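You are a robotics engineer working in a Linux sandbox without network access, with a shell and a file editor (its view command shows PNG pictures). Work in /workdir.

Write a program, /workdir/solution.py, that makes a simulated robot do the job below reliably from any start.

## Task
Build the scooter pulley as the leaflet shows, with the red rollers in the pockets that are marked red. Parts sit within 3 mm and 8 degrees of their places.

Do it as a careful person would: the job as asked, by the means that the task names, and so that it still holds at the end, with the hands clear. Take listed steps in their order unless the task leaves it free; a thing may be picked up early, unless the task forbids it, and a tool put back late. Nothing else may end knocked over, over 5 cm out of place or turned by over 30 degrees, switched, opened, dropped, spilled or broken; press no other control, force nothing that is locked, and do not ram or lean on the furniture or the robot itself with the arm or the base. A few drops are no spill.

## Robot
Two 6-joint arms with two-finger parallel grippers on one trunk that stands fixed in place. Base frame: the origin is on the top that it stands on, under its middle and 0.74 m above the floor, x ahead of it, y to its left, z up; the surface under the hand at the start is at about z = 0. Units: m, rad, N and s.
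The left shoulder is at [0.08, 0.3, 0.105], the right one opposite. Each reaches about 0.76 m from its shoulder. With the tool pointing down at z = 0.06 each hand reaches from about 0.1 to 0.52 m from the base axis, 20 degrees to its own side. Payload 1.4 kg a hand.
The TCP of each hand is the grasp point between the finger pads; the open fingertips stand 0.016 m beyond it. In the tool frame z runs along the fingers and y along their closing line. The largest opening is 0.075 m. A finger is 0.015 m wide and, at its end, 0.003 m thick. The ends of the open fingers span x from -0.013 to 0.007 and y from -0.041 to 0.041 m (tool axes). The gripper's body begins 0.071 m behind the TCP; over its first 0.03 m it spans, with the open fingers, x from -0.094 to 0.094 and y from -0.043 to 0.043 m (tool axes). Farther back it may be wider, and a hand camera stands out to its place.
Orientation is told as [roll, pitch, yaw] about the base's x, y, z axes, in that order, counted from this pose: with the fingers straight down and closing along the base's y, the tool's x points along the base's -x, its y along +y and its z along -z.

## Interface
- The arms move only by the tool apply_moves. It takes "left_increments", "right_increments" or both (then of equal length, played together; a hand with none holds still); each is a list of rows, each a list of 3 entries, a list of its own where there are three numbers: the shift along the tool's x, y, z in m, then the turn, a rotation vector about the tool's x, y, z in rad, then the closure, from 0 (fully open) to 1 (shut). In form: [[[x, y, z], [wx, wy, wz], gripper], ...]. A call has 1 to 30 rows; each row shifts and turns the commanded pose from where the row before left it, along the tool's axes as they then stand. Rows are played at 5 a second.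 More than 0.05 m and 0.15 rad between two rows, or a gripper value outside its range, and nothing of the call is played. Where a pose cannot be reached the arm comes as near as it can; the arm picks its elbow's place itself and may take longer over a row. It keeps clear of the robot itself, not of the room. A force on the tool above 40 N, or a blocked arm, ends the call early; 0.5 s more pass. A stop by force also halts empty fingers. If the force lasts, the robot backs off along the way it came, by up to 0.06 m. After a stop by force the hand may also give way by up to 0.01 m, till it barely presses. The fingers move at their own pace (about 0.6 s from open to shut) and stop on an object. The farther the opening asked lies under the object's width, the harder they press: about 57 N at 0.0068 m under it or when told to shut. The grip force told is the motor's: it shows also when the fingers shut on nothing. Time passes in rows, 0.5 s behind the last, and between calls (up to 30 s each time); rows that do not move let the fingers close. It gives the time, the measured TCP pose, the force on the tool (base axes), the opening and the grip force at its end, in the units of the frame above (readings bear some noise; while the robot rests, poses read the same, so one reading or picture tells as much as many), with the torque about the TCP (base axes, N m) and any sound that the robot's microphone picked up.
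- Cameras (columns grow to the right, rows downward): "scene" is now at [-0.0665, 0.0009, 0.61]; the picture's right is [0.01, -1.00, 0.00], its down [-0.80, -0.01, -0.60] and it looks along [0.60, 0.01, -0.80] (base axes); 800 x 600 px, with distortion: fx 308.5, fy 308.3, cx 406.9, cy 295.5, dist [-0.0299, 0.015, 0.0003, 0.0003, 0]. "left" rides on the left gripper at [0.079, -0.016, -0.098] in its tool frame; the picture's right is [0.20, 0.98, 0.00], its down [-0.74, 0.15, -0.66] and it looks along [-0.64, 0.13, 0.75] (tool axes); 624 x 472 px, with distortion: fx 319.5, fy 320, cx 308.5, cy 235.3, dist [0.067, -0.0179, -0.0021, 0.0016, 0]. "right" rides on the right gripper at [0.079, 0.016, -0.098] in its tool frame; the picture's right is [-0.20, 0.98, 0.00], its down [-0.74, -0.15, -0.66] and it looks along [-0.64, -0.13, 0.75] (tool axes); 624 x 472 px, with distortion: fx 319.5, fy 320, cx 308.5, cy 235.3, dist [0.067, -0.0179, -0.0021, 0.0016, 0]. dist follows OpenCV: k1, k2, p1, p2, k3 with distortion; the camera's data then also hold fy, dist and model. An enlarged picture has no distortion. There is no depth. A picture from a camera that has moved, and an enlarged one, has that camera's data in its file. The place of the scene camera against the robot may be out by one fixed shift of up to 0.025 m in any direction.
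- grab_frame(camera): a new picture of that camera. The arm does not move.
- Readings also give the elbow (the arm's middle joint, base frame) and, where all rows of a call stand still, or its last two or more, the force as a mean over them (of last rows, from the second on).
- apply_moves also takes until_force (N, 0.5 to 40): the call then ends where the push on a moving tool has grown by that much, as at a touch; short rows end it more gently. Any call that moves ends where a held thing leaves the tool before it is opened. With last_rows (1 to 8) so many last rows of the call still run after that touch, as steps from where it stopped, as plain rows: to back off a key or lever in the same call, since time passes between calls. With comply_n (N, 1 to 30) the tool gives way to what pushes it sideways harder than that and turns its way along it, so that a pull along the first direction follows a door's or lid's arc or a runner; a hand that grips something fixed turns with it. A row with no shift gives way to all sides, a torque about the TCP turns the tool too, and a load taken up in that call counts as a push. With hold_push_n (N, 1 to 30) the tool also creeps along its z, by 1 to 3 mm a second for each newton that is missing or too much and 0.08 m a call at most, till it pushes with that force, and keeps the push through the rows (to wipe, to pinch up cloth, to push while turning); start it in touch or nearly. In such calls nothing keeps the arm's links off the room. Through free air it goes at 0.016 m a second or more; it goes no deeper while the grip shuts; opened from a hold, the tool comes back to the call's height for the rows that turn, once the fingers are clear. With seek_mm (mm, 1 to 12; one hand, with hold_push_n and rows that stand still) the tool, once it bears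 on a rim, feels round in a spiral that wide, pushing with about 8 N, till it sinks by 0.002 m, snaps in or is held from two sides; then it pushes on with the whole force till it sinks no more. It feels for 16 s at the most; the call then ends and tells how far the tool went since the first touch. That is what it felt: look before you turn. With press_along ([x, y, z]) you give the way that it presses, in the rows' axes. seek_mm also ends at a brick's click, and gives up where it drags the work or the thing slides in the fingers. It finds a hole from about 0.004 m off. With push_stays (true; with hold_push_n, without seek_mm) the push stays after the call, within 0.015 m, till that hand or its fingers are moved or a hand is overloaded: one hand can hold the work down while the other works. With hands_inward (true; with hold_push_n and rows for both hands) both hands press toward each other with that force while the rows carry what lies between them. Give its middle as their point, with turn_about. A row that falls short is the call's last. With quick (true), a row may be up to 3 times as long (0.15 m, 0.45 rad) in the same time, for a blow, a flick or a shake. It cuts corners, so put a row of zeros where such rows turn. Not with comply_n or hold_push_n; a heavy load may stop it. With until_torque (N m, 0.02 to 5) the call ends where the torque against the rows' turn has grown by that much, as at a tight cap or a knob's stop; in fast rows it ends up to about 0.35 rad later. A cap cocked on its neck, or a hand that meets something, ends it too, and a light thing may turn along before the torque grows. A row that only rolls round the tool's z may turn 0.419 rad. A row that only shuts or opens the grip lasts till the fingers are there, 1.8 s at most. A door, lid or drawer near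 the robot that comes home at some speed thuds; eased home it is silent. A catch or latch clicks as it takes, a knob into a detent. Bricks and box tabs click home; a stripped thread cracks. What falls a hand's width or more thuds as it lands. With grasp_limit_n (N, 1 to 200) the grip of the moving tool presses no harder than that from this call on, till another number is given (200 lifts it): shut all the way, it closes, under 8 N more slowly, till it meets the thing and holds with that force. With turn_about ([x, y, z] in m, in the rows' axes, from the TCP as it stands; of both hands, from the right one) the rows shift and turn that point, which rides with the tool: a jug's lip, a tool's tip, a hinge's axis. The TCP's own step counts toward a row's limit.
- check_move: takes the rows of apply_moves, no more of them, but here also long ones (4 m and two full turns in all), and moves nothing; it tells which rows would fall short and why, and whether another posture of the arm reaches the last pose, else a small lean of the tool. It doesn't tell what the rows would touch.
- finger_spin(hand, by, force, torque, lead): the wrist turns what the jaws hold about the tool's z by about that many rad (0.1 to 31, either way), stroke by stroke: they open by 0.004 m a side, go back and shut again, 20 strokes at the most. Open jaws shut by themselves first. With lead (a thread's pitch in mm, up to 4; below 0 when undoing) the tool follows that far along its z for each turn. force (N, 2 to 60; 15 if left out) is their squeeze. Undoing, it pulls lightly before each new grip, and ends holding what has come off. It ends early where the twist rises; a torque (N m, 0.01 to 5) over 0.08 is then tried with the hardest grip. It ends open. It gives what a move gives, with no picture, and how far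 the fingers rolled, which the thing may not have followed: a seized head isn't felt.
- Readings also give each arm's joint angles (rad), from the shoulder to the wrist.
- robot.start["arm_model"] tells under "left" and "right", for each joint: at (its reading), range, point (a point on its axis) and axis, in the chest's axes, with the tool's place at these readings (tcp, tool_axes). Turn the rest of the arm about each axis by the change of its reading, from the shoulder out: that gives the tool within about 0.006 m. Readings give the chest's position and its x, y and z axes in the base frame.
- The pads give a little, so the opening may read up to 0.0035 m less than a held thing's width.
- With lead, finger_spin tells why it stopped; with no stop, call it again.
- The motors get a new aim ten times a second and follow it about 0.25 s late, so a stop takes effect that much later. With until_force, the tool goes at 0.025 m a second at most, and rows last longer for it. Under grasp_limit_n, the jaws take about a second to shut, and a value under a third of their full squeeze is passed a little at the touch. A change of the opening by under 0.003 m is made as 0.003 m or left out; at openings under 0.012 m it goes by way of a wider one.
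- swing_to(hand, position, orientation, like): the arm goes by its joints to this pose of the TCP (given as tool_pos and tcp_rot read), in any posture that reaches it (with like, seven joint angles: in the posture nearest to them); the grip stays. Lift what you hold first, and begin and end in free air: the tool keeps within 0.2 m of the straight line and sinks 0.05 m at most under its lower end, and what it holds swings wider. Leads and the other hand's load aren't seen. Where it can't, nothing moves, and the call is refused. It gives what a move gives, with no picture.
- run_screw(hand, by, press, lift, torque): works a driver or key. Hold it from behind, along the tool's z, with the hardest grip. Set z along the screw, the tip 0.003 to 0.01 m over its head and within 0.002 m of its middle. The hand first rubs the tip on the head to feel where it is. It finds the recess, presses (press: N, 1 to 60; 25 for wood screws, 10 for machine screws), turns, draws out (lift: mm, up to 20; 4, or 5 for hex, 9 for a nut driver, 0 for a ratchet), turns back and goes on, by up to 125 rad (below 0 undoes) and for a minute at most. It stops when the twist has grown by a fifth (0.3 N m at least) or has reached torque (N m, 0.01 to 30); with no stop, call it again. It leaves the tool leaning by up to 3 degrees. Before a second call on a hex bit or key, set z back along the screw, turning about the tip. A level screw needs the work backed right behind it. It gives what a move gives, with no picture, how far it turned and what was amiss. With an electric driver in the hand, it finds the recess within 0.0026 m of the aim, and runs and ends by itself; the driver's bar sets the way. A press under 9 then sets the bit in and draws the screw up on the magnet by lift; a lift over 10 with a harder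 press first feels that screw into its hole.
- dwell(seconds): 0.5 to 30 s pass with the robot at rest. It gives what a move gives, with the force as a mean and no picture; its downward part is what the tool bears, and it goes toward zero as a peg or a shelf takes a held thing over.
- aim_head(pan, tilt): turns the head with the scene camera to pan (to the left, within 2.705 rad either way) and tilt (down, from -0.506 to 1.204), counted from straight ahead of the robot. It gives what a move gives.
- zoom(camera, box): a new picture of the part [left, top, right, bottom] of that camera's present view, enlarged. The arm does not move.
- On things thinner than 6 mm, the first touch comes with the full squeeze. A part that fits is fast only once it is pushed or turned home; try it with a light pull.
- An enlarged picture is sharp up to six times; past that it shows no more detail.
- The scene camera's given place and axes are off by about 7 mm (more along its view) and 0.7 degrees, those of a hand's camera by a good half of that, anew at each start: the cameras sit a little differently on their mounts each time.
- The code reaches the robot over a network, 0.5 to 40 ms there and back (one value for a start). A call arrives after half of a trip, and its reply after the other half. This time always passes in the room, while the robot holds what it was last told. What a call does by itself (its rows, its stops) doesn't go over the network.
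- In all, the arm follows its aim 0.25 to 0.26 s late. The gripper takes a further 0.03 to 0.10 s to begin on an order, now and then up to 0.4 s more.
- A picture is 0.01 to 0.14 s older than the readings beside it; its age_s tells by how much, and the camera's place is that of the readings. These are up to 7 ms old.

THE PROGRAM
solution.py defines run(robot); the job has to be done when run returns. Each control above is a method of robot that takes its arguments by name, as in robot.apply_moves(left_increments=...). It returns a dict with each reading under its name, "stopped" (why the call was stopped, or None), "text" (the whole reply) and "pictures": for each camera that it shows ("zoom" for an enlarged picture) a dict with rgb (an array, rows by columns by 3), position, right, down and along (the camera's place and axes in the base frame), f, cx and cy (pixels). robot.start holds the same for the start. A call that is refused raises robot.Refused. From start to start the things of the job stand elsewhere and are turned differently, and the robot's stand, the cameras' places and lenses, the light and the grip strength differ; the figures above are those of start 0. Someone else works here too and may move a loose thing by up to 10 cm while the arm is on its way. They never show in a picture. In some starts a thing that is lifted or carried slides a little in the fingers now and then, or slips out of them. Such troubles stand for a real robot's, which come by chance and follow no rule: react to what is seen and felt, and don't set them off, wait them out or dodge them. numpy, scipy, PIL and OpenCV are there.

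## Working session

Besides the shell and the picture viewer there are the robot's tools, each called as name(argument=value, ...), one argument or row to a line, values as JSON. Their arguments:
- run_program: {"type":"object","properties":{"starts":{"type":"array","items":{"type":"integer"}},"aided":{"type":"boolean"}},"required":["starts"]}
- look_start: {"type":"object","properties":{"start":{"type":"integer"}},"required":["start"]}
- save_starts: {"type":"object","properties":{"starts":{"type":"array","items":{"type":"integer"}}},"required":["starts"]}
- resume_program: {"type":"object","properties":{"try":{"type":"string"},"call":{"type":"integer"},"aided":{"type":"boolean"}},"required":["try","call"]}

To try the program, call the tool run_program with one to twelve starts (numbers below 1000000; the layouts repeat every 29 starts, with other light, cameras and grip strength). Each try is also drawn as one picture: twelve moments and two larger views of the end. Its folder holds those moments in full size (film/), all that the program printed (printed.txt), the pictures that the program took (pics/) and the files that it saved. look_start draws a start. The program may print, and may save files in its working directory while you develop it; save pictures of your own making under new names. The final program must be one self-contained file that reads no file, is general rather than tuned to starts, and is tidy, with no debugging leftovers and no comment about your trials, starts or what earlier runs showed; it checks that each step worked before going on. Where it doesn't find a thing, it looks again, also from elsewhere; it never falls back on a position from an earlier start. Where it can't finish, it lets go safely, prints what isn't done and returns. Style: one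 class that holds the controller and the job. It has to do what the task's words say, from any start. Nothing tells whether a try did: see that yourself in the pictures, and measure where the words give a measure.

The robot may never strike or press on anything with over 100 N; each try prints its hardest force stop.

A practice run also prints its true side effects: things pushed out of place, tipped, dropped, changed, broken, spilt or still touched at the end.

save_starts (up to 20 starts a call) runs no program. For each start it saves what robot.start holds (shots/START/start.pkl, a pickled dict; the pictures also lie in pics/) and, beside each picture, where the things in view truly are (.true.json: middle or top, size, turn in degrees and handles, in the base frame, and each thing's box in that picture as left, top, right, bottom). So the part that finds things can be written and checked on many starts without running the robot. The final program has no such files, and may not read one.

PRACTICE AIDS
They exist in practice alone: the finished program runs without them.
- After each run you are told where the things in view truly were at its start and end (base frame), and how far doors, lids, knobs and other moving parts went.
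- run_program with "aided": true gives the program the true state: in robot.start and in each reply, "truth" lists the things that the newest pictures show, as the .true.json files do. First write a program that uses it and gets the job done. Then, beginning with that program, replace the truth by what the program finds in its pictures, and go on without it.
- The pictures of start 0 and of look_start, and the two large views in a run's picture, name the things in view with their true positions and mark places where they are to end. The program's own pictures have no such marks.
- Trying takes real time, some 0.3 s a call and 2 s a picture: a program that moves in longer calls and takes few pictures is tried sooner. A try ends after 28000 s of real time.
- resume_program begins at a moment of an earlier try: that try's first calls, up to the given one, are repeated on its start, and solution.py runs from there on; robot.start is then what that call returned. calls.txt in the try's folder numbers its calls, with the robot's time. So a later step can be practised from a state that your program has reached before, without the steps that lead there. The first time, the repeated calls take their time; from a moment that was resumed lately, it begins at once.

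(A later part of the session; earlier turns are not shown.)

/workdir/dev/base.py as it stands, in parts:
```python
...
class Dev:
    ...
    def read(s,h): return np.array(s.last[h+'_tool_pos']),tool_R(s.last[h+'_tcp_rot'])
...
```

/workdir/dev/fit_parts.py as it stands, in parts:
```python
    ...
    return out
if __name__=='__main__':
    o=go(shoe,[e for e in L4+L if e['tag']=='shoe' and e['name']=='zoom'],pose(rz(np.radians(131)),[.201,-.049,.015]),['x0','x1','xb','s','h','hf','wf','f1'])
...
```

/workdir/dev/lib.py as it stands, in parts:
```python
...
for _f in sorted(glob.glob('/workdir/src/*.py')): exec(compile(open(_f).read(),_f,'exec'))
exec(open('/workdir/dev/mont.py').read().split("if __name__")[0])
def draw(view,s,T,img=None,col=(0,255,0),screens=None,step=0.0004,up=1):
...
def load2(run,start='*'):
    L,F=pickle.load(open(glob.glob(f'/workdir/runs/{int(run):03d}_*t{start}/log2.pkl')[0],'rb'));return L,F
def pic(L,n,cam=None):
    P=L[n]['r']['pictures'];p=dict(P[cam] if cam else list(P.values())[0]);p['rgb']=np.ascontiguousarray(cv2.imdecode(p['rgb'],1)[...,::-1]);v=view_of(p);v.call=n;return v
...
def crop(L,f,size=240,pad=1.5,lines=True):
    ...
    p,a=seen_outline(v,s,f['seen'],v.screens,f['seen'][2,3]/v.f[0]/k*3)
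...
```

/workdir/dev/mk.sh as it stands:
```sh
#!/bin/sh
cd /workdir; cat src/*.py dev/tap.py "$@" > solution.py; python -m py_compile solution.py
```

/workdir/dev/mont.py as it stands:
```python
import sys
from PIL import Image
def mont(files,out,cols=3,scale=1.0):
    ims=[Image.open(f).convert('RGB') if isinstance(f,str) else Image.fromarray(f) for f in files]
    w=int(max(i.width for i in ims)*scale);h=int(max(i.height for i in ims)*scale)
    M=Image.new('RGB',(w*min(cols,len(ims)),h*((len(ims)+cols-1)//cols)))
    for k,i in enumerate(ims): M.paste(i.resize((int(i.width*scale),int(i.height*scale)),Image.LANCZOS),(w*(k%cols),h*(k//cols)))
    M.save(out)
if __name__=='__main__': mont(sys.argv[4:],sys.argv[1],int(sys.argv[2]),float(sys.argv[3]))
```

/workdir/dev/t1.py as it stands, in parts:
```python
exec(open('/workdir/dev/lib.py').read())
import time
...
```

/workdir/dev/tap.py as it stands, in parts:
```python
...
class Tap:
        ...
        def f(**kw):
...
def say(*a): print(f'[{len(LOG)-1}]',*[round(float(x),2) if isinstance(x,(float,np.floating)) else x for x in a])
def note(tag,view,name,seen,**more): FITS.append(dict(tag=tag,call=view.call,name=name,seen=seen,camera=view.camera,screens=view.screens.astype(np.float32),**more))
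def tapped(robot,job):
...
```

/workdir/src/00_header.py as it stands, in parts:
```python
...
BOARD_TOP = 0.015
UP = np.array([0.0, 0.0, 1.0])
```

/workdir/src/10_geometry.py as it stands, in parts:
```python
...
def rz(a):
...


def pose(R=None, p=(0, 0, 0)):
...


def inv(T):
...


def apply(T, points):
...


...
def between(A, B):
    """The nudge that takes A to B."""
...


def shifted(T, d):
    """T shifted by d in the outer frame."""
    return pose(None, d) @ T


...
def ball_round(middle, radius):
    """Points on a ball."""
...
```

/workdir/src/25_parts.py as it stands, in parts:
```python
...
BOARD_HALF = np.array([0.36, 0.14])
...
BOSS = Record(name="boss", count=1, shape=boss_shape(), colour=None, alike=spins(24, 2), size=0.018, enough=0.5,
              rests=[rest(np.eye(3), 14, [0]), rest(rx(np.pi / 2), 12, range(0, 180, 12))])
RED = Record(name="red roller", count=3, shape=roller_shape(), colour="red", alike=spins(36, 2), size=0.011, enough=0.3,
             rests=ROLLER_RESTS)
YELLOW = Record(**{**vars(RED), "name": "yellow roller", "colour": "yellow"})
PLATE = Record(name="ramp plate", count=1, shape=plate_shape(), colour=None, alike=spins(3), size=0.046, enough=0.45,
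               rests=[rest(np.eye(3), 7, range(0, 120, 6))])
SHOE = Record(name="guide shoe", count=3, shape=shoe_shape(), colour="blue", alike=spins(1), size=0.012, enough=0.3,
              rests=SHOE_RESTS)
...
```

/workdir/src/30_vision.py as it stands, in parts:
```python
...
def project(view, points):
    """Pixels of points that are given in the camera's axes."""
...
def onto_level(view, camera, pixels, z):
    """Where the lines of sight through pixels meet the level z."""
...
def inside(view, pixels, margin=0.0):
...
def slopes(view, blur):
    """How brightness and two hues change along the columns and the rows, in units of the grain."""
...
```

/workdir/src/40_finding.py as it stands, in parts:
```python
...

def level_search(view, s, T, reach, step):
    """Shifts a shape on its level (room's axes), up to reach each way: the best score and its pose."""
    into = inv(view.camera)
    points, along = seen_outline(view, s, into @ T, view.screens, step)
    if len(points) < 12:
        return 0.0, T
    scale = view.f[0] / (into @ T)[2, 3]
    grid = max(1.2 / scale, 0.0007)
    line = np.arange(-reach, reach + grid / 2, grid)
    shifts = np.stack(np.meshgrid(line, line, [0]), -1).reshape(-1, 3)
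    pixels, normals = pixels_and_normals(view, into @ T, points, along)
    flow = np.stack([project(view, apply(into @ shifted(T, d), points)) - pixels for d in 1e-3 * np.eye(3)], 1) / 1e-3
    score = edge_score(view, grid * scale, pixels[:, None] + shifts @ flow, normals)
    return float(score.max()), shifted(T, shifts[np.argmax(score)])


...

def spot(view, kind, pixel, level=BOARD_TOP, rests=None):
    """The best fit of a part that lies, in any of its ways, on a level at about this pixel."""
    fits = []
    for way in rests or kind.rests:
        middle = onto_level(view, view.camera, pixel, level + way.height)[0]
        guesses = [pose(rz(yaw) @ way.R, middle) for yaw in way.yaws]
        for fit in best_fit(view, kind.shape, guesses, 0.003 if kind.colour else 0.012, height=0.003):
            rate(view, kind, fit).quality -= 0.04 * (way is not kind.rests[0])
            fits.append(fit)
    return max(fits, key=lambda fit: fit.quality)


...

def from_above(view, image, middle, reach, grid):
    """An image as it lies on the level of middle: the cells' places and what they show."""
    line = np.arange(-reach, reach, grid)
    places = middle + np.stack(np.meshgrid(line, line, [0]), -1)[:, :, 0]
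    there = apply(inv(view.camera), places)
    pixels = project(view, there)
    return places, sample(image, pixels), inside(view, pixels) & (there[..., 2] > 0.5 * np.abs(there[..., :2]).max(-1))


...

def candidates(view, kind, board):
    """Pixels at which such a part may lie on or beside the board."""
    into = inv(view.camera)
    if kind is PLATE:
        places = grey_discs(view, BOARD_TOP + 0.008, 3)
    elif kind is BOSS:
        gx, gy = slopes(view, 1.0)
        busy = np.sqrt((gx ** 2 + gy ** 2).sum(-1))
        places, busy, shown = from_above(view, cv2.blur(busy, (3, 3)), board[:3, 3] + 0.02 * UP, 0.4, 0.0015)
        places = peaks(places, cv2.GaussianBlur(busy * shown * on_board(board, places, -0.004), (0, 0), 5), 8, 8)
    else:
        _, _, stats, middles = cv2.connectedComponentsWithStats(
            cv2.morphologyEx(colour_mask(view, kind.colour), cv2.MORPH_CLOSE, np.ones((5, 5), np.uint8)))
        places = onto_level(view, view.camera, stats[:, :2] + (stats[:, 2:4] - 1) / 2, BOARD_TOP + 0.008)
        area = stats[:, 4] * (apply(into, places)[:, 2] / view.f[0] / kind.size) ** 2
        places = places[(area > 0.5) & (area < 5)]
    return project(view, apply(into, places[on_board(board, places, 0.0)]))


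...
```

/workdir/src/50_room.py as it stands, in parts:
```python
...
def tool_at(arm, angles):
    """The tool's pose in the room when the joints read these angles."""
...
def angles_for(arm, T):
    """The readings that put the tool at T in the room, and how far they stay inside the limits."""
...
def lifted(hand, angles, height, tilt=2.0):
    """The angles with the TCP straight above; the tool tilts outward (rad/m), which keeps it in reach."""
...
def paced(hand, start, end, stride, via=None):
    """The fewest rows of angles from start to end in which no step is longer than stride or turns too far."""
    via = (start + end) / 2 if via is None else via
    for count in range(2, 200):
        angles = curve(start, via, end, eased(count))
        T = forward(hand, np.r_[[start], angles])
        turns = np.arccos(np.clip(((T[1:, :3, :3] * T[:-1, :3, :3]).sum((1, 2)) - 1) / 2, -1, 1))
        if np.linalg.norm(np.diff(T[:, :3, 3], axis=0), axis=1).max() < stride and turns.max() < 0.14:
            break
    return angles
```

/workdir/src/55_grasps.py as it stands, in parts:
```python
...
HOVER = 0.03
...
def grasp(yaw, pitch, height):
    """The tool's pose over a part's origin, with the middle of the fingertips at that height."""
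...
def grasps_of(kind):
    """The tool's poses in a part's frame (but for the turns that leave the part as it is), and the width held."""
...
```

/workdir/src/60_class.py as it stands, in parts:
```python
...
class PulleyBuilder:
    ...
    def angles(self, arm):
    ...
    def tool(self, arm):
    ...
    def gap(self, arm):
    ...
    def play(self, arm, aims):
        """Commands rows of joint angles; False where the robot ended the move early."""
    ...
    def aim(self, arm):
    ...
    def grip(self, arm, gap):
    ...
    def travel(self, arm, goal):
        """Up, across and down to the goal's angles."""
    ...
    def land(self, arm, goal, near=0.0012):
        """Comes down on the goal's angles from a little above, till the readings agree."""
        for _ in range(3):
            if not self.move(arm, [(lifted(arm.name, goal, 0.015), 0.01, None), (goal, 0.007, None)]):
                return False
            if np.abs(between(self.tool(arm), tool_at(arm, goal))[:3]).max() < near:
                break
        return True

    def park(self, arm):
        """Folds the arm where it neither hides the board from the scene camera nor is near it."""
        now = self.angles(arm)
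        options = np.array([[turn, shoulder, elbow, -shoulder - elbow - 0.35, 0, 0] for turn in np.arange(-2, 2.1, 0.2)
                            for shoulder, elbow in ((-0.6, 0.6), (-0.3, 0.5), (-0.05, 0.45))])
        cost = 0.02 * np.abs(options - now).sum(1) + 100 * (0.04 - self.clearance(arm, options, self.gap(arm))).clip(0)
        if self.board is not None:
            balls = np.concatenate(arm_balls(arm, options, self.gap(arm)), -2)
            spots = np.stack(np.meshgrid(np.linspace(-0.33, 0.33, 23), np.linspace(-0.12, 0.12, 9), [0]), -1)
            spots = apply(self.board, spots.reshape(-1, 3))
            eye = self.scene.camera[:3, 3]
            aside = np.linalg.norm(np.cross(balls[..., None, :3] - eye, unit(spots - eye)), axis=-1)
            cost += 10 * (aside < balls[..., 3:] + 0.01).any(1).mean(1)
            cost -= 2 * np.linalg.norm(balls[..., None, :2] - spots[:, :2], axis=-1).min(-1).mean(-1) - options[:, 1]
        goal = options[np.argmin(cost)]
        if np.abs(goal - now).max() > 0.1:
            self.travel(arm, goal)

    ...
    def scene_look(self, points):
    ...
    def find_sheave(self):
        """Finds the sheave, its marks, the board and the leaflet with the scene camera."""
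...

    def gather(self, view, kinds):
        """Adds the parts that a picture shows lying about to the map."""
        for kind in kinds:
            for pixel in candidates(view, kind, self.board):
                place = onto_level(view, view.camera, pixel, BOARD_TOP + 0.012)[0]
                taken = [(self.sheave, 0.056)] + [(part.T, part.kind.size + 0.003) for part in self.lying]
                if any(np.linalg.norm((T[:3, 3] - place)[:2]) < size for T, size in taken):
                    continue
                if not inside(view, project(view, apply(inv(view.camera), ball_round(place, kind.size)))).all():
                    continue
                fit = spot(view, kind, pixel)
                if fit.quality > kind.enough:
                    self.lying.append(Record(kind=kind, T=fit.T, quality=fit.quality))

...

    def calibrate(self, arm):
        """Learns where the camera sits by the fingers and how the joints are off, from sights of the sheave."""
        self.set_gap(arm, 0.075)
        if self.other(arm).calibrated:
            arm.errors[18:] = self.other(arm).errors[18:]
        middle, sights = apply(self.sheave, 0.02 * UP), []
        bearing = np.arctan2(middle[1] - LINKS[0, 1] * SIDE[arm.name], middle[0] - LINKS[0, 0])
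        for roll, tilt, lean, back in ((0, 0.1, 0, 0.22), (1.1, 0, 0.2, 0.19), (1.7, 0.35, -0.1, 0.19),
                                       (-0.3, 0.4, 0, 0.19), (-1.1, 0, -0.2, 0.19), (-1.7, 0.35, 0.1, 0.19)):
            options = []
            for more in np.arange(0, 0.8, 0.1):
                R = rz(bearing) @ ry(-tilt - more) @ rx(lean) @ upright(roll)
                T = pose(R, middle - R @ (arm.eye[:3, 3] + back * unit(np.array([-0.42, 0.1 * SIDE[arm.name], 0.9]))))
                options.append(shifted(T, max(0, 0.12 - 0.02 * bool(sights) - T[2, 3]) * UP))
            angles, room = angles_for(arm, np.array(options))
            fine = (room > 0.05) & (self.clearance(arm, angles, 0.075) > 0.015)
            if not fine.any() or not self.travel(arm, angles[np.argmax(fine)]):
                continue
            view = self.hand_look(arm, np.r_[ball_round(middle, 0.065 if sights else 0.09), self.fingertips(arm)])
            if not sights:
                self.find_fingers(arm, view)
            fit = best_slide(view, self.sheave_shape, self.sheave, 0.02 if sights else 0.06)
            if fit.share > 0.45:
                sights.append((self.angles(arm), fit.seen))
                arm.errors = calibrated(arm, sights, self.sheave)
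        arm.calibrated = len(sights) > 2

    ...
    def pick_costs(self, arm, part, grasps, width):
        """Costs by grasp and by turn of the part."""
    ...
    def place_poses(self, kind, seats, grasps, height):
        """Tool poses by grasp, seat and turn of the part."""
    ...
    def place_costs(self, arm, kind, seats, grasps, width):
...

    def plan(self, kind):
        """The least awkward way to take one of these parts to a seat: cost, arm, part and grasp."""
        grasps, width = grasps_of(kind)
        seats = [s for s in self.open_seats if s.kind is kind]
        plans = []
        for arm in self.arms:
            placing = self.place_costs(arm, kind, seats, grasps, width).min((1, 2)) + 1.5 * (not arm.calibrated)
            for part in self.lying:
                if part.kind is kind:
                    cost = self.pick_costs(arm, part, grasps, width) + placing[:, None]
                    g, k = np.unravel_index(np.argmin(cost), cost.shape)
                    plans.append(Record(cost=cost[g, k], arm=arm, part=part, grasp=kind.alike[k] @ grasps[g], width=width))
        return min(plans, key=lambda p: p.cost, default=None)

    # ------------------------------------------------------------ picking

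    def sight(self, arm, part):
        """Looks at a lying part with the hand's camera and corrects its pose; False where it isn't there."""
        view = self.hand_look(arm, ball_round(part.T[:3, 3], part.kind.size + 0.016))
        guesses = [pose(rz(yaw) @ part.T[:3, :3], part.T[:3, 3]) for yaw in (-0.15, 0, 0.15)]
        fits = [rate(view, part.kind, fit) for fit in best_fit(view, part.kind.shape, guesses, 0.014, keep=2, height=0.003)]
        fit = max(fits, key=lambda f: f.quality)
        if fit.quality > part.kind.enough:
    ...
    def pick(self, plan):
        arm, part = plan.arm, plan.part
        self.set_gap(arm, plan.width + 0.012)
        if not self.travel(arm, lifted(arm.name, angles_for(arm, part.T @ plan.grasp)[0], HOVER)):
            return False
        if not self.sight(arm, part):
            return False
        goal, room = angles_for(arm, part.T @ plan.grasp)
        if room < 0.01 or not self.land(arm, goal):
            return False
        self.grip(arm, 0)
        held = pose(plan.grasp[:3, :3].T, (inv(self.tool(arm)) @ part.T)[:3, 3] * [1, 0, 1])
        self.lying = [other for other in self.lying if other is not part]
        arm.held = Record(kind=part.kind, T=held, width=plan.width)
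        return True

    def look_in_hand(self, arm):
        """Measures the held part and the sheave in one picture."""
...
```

View /workdir/pics/m1.png

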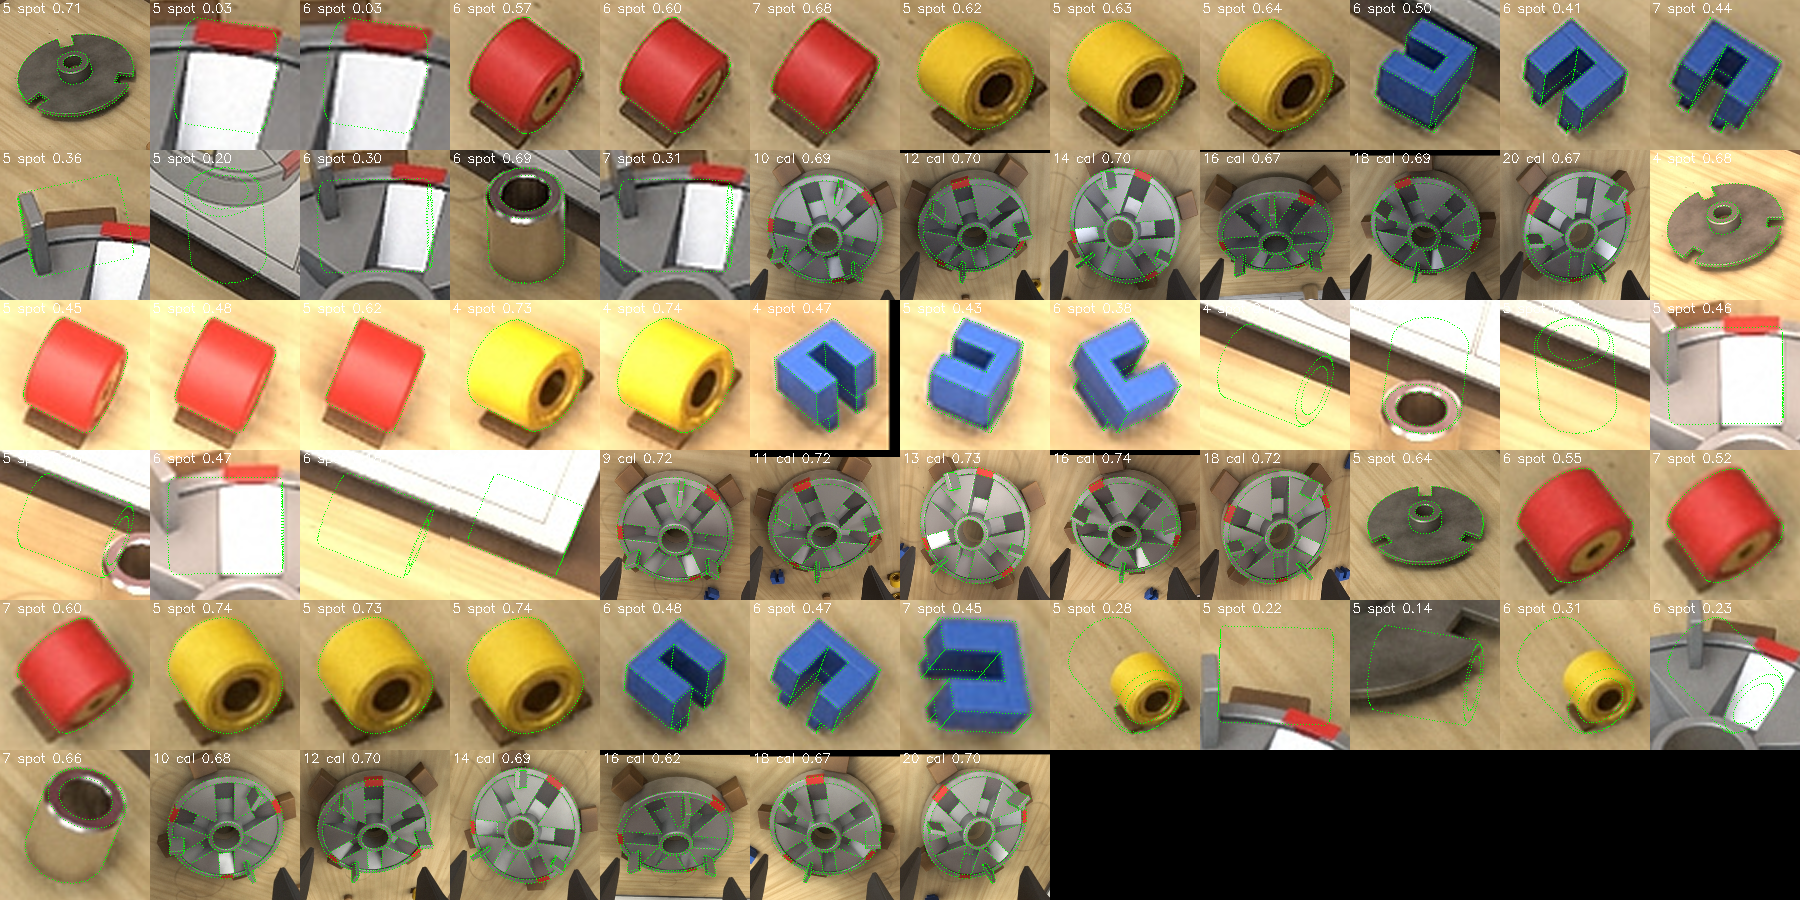

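View /workdir/pics/m2.png

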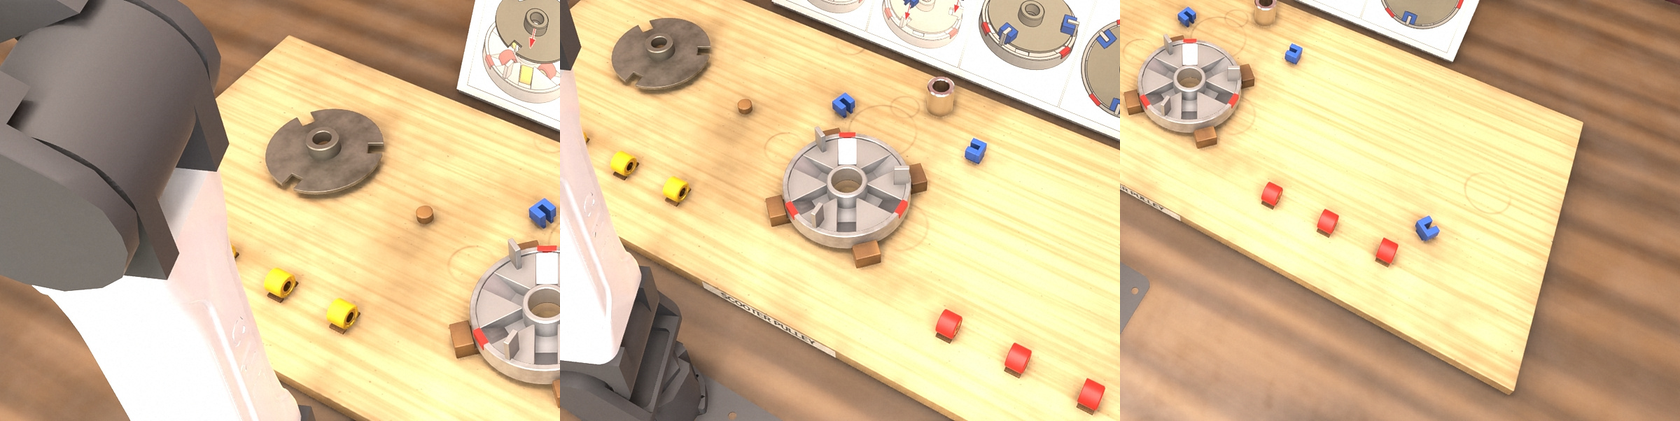

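```bash
cd /workdir && python - <<'EOF'
p='/workdir/src/40_finding.py';s=open(p).read()
a=s.index("        gx, gy = slopes(view, 1.0)\n        busy");b=s.index("    else:\n        _, _, stats")
s=s[:a]+'''        cells = board_spots(board, 0.06)
        cells = cells[inside(view, project(view, apply(into, cells)))]
        found = [level_search(view, kind.shape, pose(rz(yaw) @ way.R, cell + way.height * UP), 0.042, 0.003, 0.0012)
                 for way in rests for yaw in way.yaws for cell in cells]
        places = np.reshape([T[:3, 3] for _, T in sorted(found, key=lambda f: -f[0])], (-1, 3))
'''+s[b:]
s=s.replace("def candidates(view, kind, board):","def candidates(view, kind, board, rests):")
s=s.replace("def level_search(view, s, T, reach, step):","def level_search(view, s, T, reach, step, grid=0.0007):").replace("grid = max(1.2 / scale, 0.0007)","grid = max(1.2 / scale, grid)")
s=s.replace('''def from_above(''','''def board_spots(board, apart):
    """The middles of cells that cover the board."""
    x, y = (np.linspace(-half, half, 2 * int(np.ceil(2 * half / apart)) + 1)[1::2] for half in BOARD_HALF)
    return apply(board, np.stack(np.meshgrid(x, y, [0]), -1).reshape(-1, 3))


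def from_above(''')
open(p,'w').write(s)
p='/workdir/src/60_class.py';s=open(p).read()
s=s.replace('''            spots = np.stack(np.meshgrid(np.linspace(-0.33, 0.33, 23), np.linspace(-0.12, 0.12, 9), [0]), -1)
            spots = apply(self.board, spots.reshape(-1, 3))
''','''            spots = board_spots(self.board, 0.03)
''')
a=s.index("    def gather(");b=s.index("    def calibrate(")
s=s[:a]+'''    def missing(self, kind):
        return sum(s.kind is kind for s in self.open_seats) - sum(part.kind is kind for part in self.lying)

    def taken(self, kind, place):
        things = [(self.sheave, 0.052)] + [(part.T, part.kind.size) for part in self.lying]
        return any(np.linalg.norm((T[:3, 3] - place)[:2]) < size + 0.6 * kind.size - 0.003 for T, size in things)

    def gather(self, views, kind, rests):
        """Adds the parts of a kind that pictures show lying about to the map."""
        fits = []
        for view in views:
            pixels = []
            for pixel in candidates(view, kind, self.board, rests):
                place = onto_level(view, view.camera, pixel, BOARD_TOP + 0.012)[0]
                whole = inside(view, project(view, apply(inv(view.camera), ball_round(place, kind.size)))).all()
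                pixels += [pixel] * (whole and not self.taken(kind, place))
            fits += [spot(view, kind, pixel, rests) for pixel in pixels[:kind.count + 3]]
        for fit in sorted(fits, key=lambda f: -f.quality):
            if fit.quality > kind.enough and self.missing(kind) > 0 and not self.taken(kind, fit.T[:3, 3]):
                self.lying.append(Record(kind=kind, T=fit.T, quality=fit.quality))

    def survey(self):
        """Maps the parts on the board with the scene camera."""
        for arm in self.arms:
            self.park(arm)
        self.lying = []
        views = [self.scene_look(apply(self.board, [[x + dx, y, 0.01] for dx in (-0.13, 0.13) for y in (-0.15, 0.15)]))
                 for x in (-0.24, 0, 0.24)]
        for kind in (PLATE, RED, YELLOW, SHOE):
            if self.missing(kind):
                self.gather(views, kind, kind.rests)
        for way in BOSS.rests:
            if self.missing(BOSS):
                self.gather(views, BOSS, [way])

'''+s[b:]
s=s.replace("pixels += [pixel] * (whole and not self.taken(kind, place))","if whole and not self.taken(kind, place):\n                    pixels.append(pixel)")
open(p,'w').write(s)
p='/workdir/src/40_finding.py';s=open(p).read()
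s=s.replace("def spot(view, kind, pixel, level=BOARD_TOP, rests=None):","def spot(view, kind, pixel, rests, level=BOARD_TOP):").replace("for way in rests or kind.rests:","for way in rests:")
open(p,'w').write(s)
EOF
cat > dev/e7.py <<'EOF'
def job(robot):
    b=PulleyBuilder(robot);b.find_sheave();b.survey();say([(p.kind.name[:3],round(float(p.quality),2)) for p in b.lying])
    arm=b.plan(BOSS).arm;b.calibrate(arm);say('lag',arm.lag*1e3,'bias',arm.bias*1e3)
    plan=b.plan(BOSS);say(plan.cost,b.pick(plan),b.gap(arm),b.state['left_grasp_force'],between(inv(plan.grasp),arm.held.T)*1e3)
    seat=b.open_seats[0];G=inv(arm.held.T)[None]
    c=b.place_costs(arm,BOSS,[seat],G,.024)[0,0];k=np.argmin(c);say(c[k])
    def goal(h): return angles_for(arm,b.place_poses(BOSS,[seat],inv(arm.held.T)[None],lambda s:s.entry+h)[0,0,k])[0]
    hl=b.hand_look
    def hand_look(*a): b.v=hl(*a);return b.v
    b.hand_look=hand_look
    def look(tag):
        fs,fp=b.look_in_hand(arm);note(tag,b.v,'sheave',fs.seen,q=fs.share,aim=b.aim(arm),angles=b.angles(arm),eye=arm.eye,errors=arm.errors);note(tag,b.v,'boss',fp.seen,q=fp.quality)
        T=inv(fs.seen)@fp.seen;return T[:3,3]*1e3
    b.travel(arm,goal(.025));say(look('first'));say(look('first'),between(inv(plan.grasp),arm.held.T)*1e3)
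    q=goal(.022);b.land(arm,q);say(q,'lag',arm.lag*1e3,'bias',arm.bias*1e3)
    rng=np.random.default_rng(1);E=np.eye(6);vert=lifted('left',q,.012)-q
    three=[.5,1,1,.66,.33,0,0];one=[1,1,1,0,0];two=[1,1,1,.5,0,0]
    for tag,back,prof in (('all3',-.035*np.array([1,1,1,-1,1,1]),three),('vert',vert-.02*E[0],three),('a1',-.015*E[0],two),('a3_3',-.035*E[2],three),('a3_1',-.035*E[2],one),('a4_3',-.035*E[3],three),('a4_1',-.035*E[3],one),('a5_2',-.035*E[4],two)):
        out=[]
        for n in range(8):
            g=q+rng.normal(size=6)*.002*(np.abs(back)>1e-4)
            b.play(arm,g+np.array(prof)[:,None]*back)
            out.append(look(tag)-(inv(b.sheave)[:3,:3]@(tool_at(arm,g)@arm.held.T)[:3,3])*1e3)
        say(tag,np.std(out,0))
    b.land(arm,goal(.008));say(look('end'))
def run(robot): tapped(robot,job)
EOF
dev/mk.sh dev/e7.py
```

```text
(no output)
```

run_program(
  starts=[0],
  aided=true,
)

```text
start 0: the program ran to its end; ended at 63 s after 22 calls; force stops 0; side effects: none; picture: runs/009_start0/film.png
truly, at the start (base frame, m): red roller middle [0.206, 0.031, 0.024], turned -40.0 degrees; yellow roller middle [0.365, 0.224, 0.024], turned -40.0 degrees; red roller middle [0.171, -0.011, 0.024], turned -40.0 degrees; yellow roller middle [0.4, 0.267, 0.024], turned -40.0 degrees; red roller middle [0.136, -0.053, 0.024], turned -40.0 degrees; yellow roller middle [0.435, 0.309, 0.024], turned -40.0 degrees; pulley boss middle [0.476, 0.033, 0.029], turned 7.0 degrees; ramp plate middle [0.528, 0.232, 0.03], turned -130.0 degrees; guide shoe middle [0.201, -0.049, 0.023], turned 131.0 degrees; guide shoe middle [0.375, -0.1, 0.023], turned 52.0 degrees; guide shoe middle [0.222, -0.165, 0.023], turned 139.0 degrees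; pulley sheave middle [0.336, 0.086, 0.037], turned -130.0 degrees; pulley board middle [0.351, 0.073, 0.015], turned -130.0 degrees; leaflet middle [0.548, -0.089, 0.133], turned -130.0 degrees
truly, at the end (base frame, m): red roller middle [0.206, 0.031, 0.024], turned -40.0 degrees; yellow roller middle [0.365, 0.224, 0.024], turned -40.0 degrees; red roller middle [0.171, -0.011, 0.024], turned -40.0 degrees; yellow roller middle [0.4, 0.267, 0.024], turned -40.0 degrees; red roller middle [0.136, -0.053, 0.024], turned -40.0 degrees; yellow roller middle [0.435, 0.309, 0.024], turned -40.0 degrees; pulley boss middle [0.476, 0.033, 0.029], turned 7.0 degrees; ramp plate middle [0.528, 0.232, 0.03], turned -130.0 degrees; guide shoe middle [0.201, -0.049, 0.023], turned 131.0 degrees; guide shoe middle [0.375, -0.1, 0.023], turned 52.0 degrees; guide shoe middle [0.222, -0.165, 0.023], turned 139.0 degrees; leaflet middle [0.548, -0.089, 0.133], turned -130.0 degrees; pulley board middle [0.351, 0.073, 0.015], turned -130.0 degrees; pulley sheave middle [0.336, 0.086, 0.037], turned -130.0 degrees
[7] [('ram', 0.72), ('red', 0.66), ('red', 0.63), ('red', 0.55), ('yel', 0.66), ('yel', 0.65), ('yel', 0.64), ('gui', 0.5), ('gui', 0.45), ('gui', 0.45), ('bos', 0.69)]
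[20] lag [ 2.   11.41  9.69  9.68  9.    8.  ] bias [ 0.    1.03  1.73 -1.7   0.    0.  ]
Traceback (most recent call last):
  File "solution.py", line 1336, in tapped
    try: job(Tap(robot))
         ~~~^^^^^^^^^^^^
  File "solution.py", line 1342, in job
    plan=b.plan(BOSS);say(plan.cost,b.pick(plan),b.gap(arm),b.state['left_grasp_force'],between(inv(plan.grasp),arm.held.T)*1e3)
                                                                                                                ^^^^^^^^^^
AttributeError: 'NoneType' object has no attribute 'T'
```

```bash
cd /workdir && python - <<'EOF'
exec(open('dev/lib.py').read())
L,F=load2(9)
print([(i,e['name']) for i,e in enumerate(L)][-4:],L[-2]['r']['text'][:300])
mont([pic(L,len(L)-1).rgb,sorted(glob.glob('runs/009_start0/film/*'))[-1]],'pics/m1.png',2,.8)
EOF
ls runs/009_start0/film; wc -l src/*
```

```text
[(19, 'apply_moves'), (20, 'zoom'), (21, 'apply_moves'), (22, 'zoom')] clock: 63.3
left_tool_pos: [0.4723, 0.0243, 0.0837]
left_tcp_rot: [0.087, 0.298, -2.611]
left_contact_force: [-0.3, -0.2, 0.2]
left_wrist_torque: [-0.01, 0.03, 0.01]
left_finger_gap: 0.0359
left_grasp_force: 0.2
left_joint angles: [0.757, 0.675, 0.0, 1.173, 1.122, 1.831, -1.89]
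left_elbow: [0.194, 0
00_0s.png
01_8s.png
02_8s.png
03_15s.png
04_29s.png
05_29s.png
06_40s.png
07_40s.png
08_51s.png
09_59s.png
10_59s.png
11_63s.png
   19 src/00_header.py
   76 src/10_geometry.py
   76 src/15_arm.py
   66 src/20_shapes.py
  103 src/25_parts.py
  212 src/30_vision.py
  187 src/40_finding.py
  143 src/50_room.py
   53 src/55_grasps.py
  374 src/60_class.py
 1309 total
```

View /workdir/pics/m1.png

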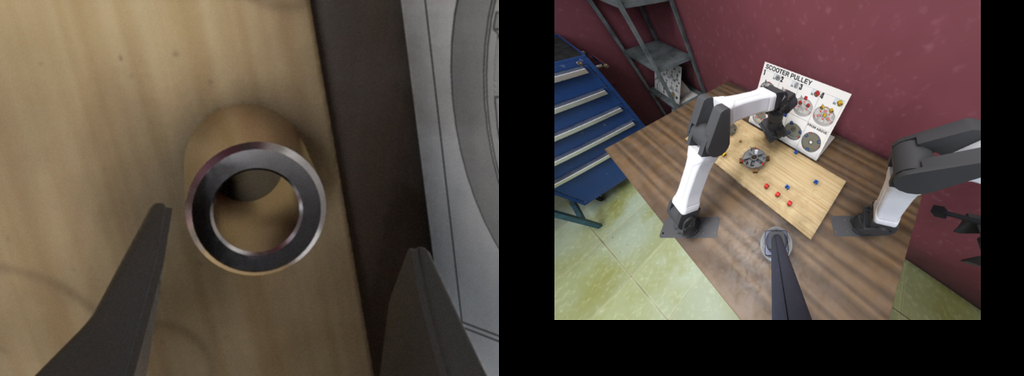

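```bash
cd /workdir && cat >> dev/tap.py <<'EOF'
_rate=rate
def rate(view,kind,fit):
    f=_rate(view,kind,fit)
    if view.size[0]<700 and f.count: note('rate',view,kind.name,f.seen,q=f.quality,share=f.share)
    return f
EOF
cat > dev/replay.py <<'EOF'
exec(open('/workdir/dev/lib.py').read())
class Replay:
    class Refused(Exception): pass
    def __init__(s,L): s.L=L;s.n=0;s.start=s.get(0)
    def get(s,n):
        r=dict(s.L[n]['r']);r['pictures']={k:{**p,'rgb':np.ascontiguousarray(cv2.imdecode(p['rgb'],1)[...,::-1])} for k,p in r['pictures'].items()};return r
    def __getattr__(s,name):
        def f(**kw):
            s.n+=1
            if s.n>=len(s.L) or s.L[s.n]['name']!=name: raise KeyboardInterrupt(f'replay ends at {s.n} {name}')
            return s.get(s.n)
        return f
def replay(run,start='*',file='/workdir/solution.py'):
    L,_=load2(run,start);g={'__name__':'sol'};exec(compile(open(file).read(),file,'exec'),g);d=os.getcwd();os.chdir('/tmp')
    try: g['run'](Replay(L))
    except KeyboardInterrupt as e: print(e)
    os.chdir(d);return L,g['FITS'],g
if __name__=='__main__' and len(sys.argv)>1:
    L,F,g=replay(*sys.argv[1:3]);mont([crop(L,f,300) for f in F if 'seen' in f][-12:],'/workdir/pics/m1.png',6)
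EOF
python dev/replay.py 9 2>&1 | tail -3
```

```text
                                 ~~~~^^^^^^^^^^^^^^^^^^^^^^^^^^^^^^^^^^^^^^^^^^^^^^^^^^^^^^^^^^^^^^^^^^^^^^^^^^
  File "<string>", line 5, in mont
ValueError: max() iterable argument is empty
```

View /workdir/pics/m1.png

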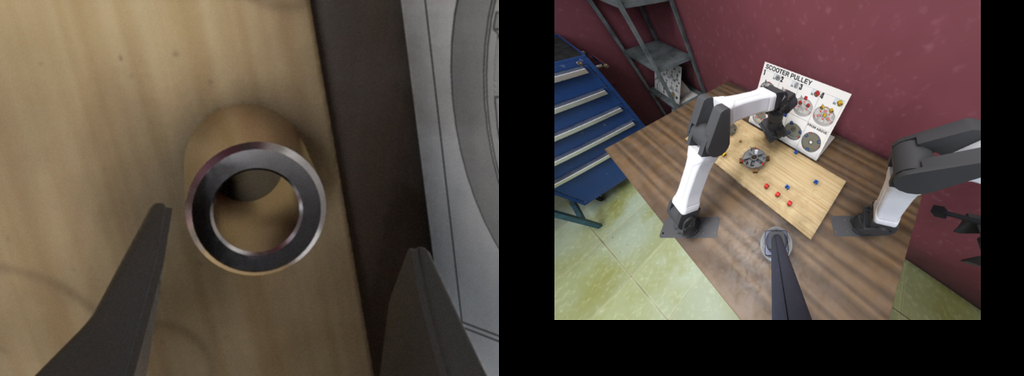

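```bash
cd /workdir && dev/mk.sh dev/e7.py; python dev/replay.py 9 2>&1 | tail -3
```

```text
                                                                                                                ^^^^^^^^^^
AttributeError: 'NoneType' object has no attribute 'T'
```

View /workdir/pics/m1.png

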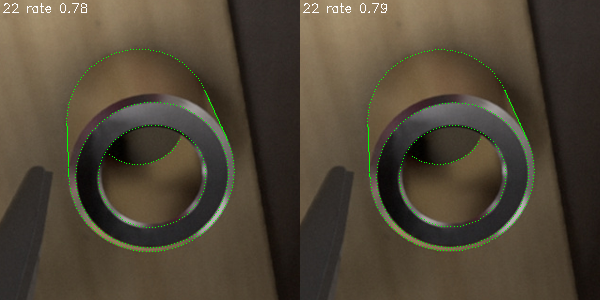

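```bash
cd /workdir && python - <<'EOF'
p='/workdir/src/60_class.py';s=open(p).read()
a=s.index("    def plan(self, kind)");b=s.index("    # ------------------------------------------------------------ picking")
s=s[:a]+'''    def detour(self, arm, T):
        """A cost for how far tool poses are turned from the present one."""
        return turn_between(T, self.tool(arm)) * 0.1 + turn_between(T, self.tool(arm)).clip(0, 0.4)

    def plan(self, kind, arms, parts):
        """The least awkward way to take one of these parts to a seat: cost, arm, part and grasp."""
        grasps, width = grasps_of(kind)
        seats = [s for s in self.open_seats if s.kind is kind]
        plans = []
        for arm in arms:
            placing = self.place_costs(arm, kind, seats, grasps, width).min((1, 2)) + 1.5 * (not arm.calibrated)
            for part in parts:
                T = part.T @ kind.alike @ grasps[:, None]
                cost = self.pick_costs(arm, part, grasps, width) + placing[:, None] + self.detour(arm, T)
                g, k = np.unravel_index(np.argmin(cost), cost.shape)
                plans.append(Record(cost=cost[g, k], arm=arm, part=part, grasp=kind.alike[k] @ grasps[g], width=width))
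        return min(plans, key=lambda p: p.cost)

'''+s[b:]
a=s.index("        if not self.travel(arm, lifted(arm.name, angles_for(arm, part.T @ plan.grasp)");b=s.index("        self.grip(arm, 0)")
s=s[:a]+'''        for _ in range(3):
            if not self.travel(arm, lifted(arm.name, angles_for(arm, part.T @ plan.grasp)[0], HOVER)):
                return False
            expected = part.T @ plan.grasp
            if not self.sight(arm, part):
                return False
            plan = self.plan(part.kind, [arm], [part])
            if plan.cost == np.inf:
                return False
            if (np.abs(between(expected, part.T @ plan.grasp)) < np.repeat([0.012, 0.3], 3)).all():
                break
        else:
            return False
        if not self.land(arm, angles_for(arm, part.T @ plan.grasp)[0]):
            return False
'''+s[b:]
s=s.replace("arm.held = Record(kind=part.kind, T=held, width=plan.width)","arm.held = Record(kind=part.kind, T=held, width=plan.width, grasp=plan.grasp)")
open(p,'w').write(s)
p='/workdir/src/50_room.py';s=open(p).read()
s=s.replace('''        turns = np.arccos(np.clip(((T[1:, :3, :3] * T[:-1, :3, :3]).sum((1, 2)) - 1) / 2, -1, 1))
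''','''        turns = turn_between(T[1:], T[:-1])
''')
open(p,'w').write(s)
p='/workdir/src/10_geometry.py';s=open(p).read()
s=s.replace('''def shifted(''','''def turn_between(A, B):
    return np.arccos(np.clip(((A[..., :3, :3] * B[..., :3, :3]).sum((-1, -2)) - 1) / 2, -1, 1))


def shifted(''')
open(p,'w').write(s)
p='/workdir/dev/e7.py';s=open(p).read()
s=s.replace("b.plan(BOSS)","b.plan(BOSS,b.arms,[p for p in b.lying if p.kind is BOSS])").replace("inv(plan.grasp)","inv(arm.held.grasp)")
open(p,'w').write(s)
EOF
dev/mk.sh dev/e7.py; python dev/replay.py 9 2>&1 | tail -3
```

```text
[7] [('ram', 0.71), ('red', 0.66), ('red', 0.62), ('red', 0.55), ('yel', 0.67), ('yel', 0.64), ('yel', 0.62), ('gui', 0.5), ('gui', 0.46), ('gui', 0.45), ('bos', 0.68)]
[20] lag [ 2.   11.48  9.65  9.64  9.    8.  ] bias [ 0.    1.19  1.63 -1.59  0.    0.  ]
replay ends at 23 apply_moves
```

run_program(
  starts=[0],
  aided=true,
)

```text
start 0: the program ran to its end; ended at 216 s after 163 calls; force stops 0; side effects: pulley boss is still touched; picture: runs/010_start0/film.png
truly, at the start (base frame, m): red roller middle [0.206, 0.031, 0.024], turned -40.0 degrees; yellow roller middle [0.365, 0.224, 0.024], turned -40.0 degrees; red roller middle [0.171, -0.011, 0.024], turned -40.0 degrees; yellow roller middle [0.4, 0.267, 0.024], turned -40.0 degrees; red roller middle [0.136, -0.053, 0.024], turned -40.0 degrees; yellow roller middle [0.435, 0.309, 0.024], turned -40.0 degrees; pulley boss middle [0.476, 0.033, 0.029], turned 7.0 degrees; ramp plate middle [0.528, 0.232, 0.03], turned -130.0 degrees; guide shoe middle [0.201, -0.049, 0.023], turned 131.0 degrees; guide shoe middle [0.375, -0.1, 0.023], turned 52.0 degrees; guide shoe middle [0.222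, -0.165, 0.023], turned 139.0 degrees; pulley sheave middle [0.336, 0.086, 0.037], turned -130.0 degrees; pulley board middle [0.351, 0.073, 0.015], turned -130.0 degrees; leaflet middle [0.548, -0.089, 0.133], turned -130.0 degrees
truly, at the end (base frame, m): red roller middle [0.206, 0.031, 0.024], turned -40.0 degrees; yellow roller middle [0.365, 0.224, 0.024], turned -40.0 degrees; red roller middle [0.171, -0.011, 0.024], turned -40.0 degrees; yellow roller middle [0.4, 0.267, 0.024], turned -40.0 degrees; red roller middle [0.136, -0.053, 0.024], turned -40.0 degrees; yellow roller middle [0.435, 0.309, 0.024], turned -40.0 degrees; pulley boss middle [0.335, 0.086, 0.065], turned 126.0 degrees; ramp plate middle [0.528, 0.232, 0.03], turned -130.0 degrees; guide shoe middle [0.201, -0.049, 0.023], turned 131.0 degrees; guide shoe middle [0.375, -0.1, 0.023], turned 52.0 degrees; guide shoe middle [0.222, -0.165, 0.023], turned 139.0 degrees; pulley sheave middle [0.336, 0.086, 0.037], turned -130.0 degrees; pulley board middle [0.351, 0.073, 0.015], turned -130.0 degrees; leaflet middle [0.548, -0.089, 0.133], turned -130.0 degrees
[7] [('ram', 0.72), ('red', 0.66), ('red', 0.63), ('red', 0.55), ('yel', 0.69), ('yel', 0.66), ('yel', 0.64), ('gui', 0.51), ('gui', 0.46), ('gui', 0.45), ('bos', 0.69)]
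[20] lag [ 2.   11.06  9.81  9.99  9.    8.  ] bias [ 0.    0.16  2.04 -2.49  0.    0.  ]
[24] 0.38 True 0.02 57.1 [1.13 1.13 0.61 0.   0.   0.  ]
[24] 0.01
[27] [-2.87 -1.32 62.68]
[28] [-2.88 -1.33 62.57] [ 0.54  0.57  0.67 13.31 -8.19 -0.48]
[31] [-0.65  0.57 -0.35 -0.13  0.    0.22] lag [ 2.   11.77  6.92  6.87  9.    8.  ] bias [ 0.    1.93 -5.21  5.32  0.    0.  ]
[47] all3 [0.78 0.6  0.8 ]
[63] vert [0.44 0.62 0.73]
[79] a1 [0.83 0.82 1.88]
[95] a3_3 [0.88 0.57 0.76]
[111] a3_1 [0.7  0.69 1.42]
[127] a4_3 [0.71 0.37 0.37]
[143] a4_1 [0.51 0.16 0.24]
[159] a5_2 [0.25 0.37 0.22]
[163] [-0.    0.35 49.21]
```

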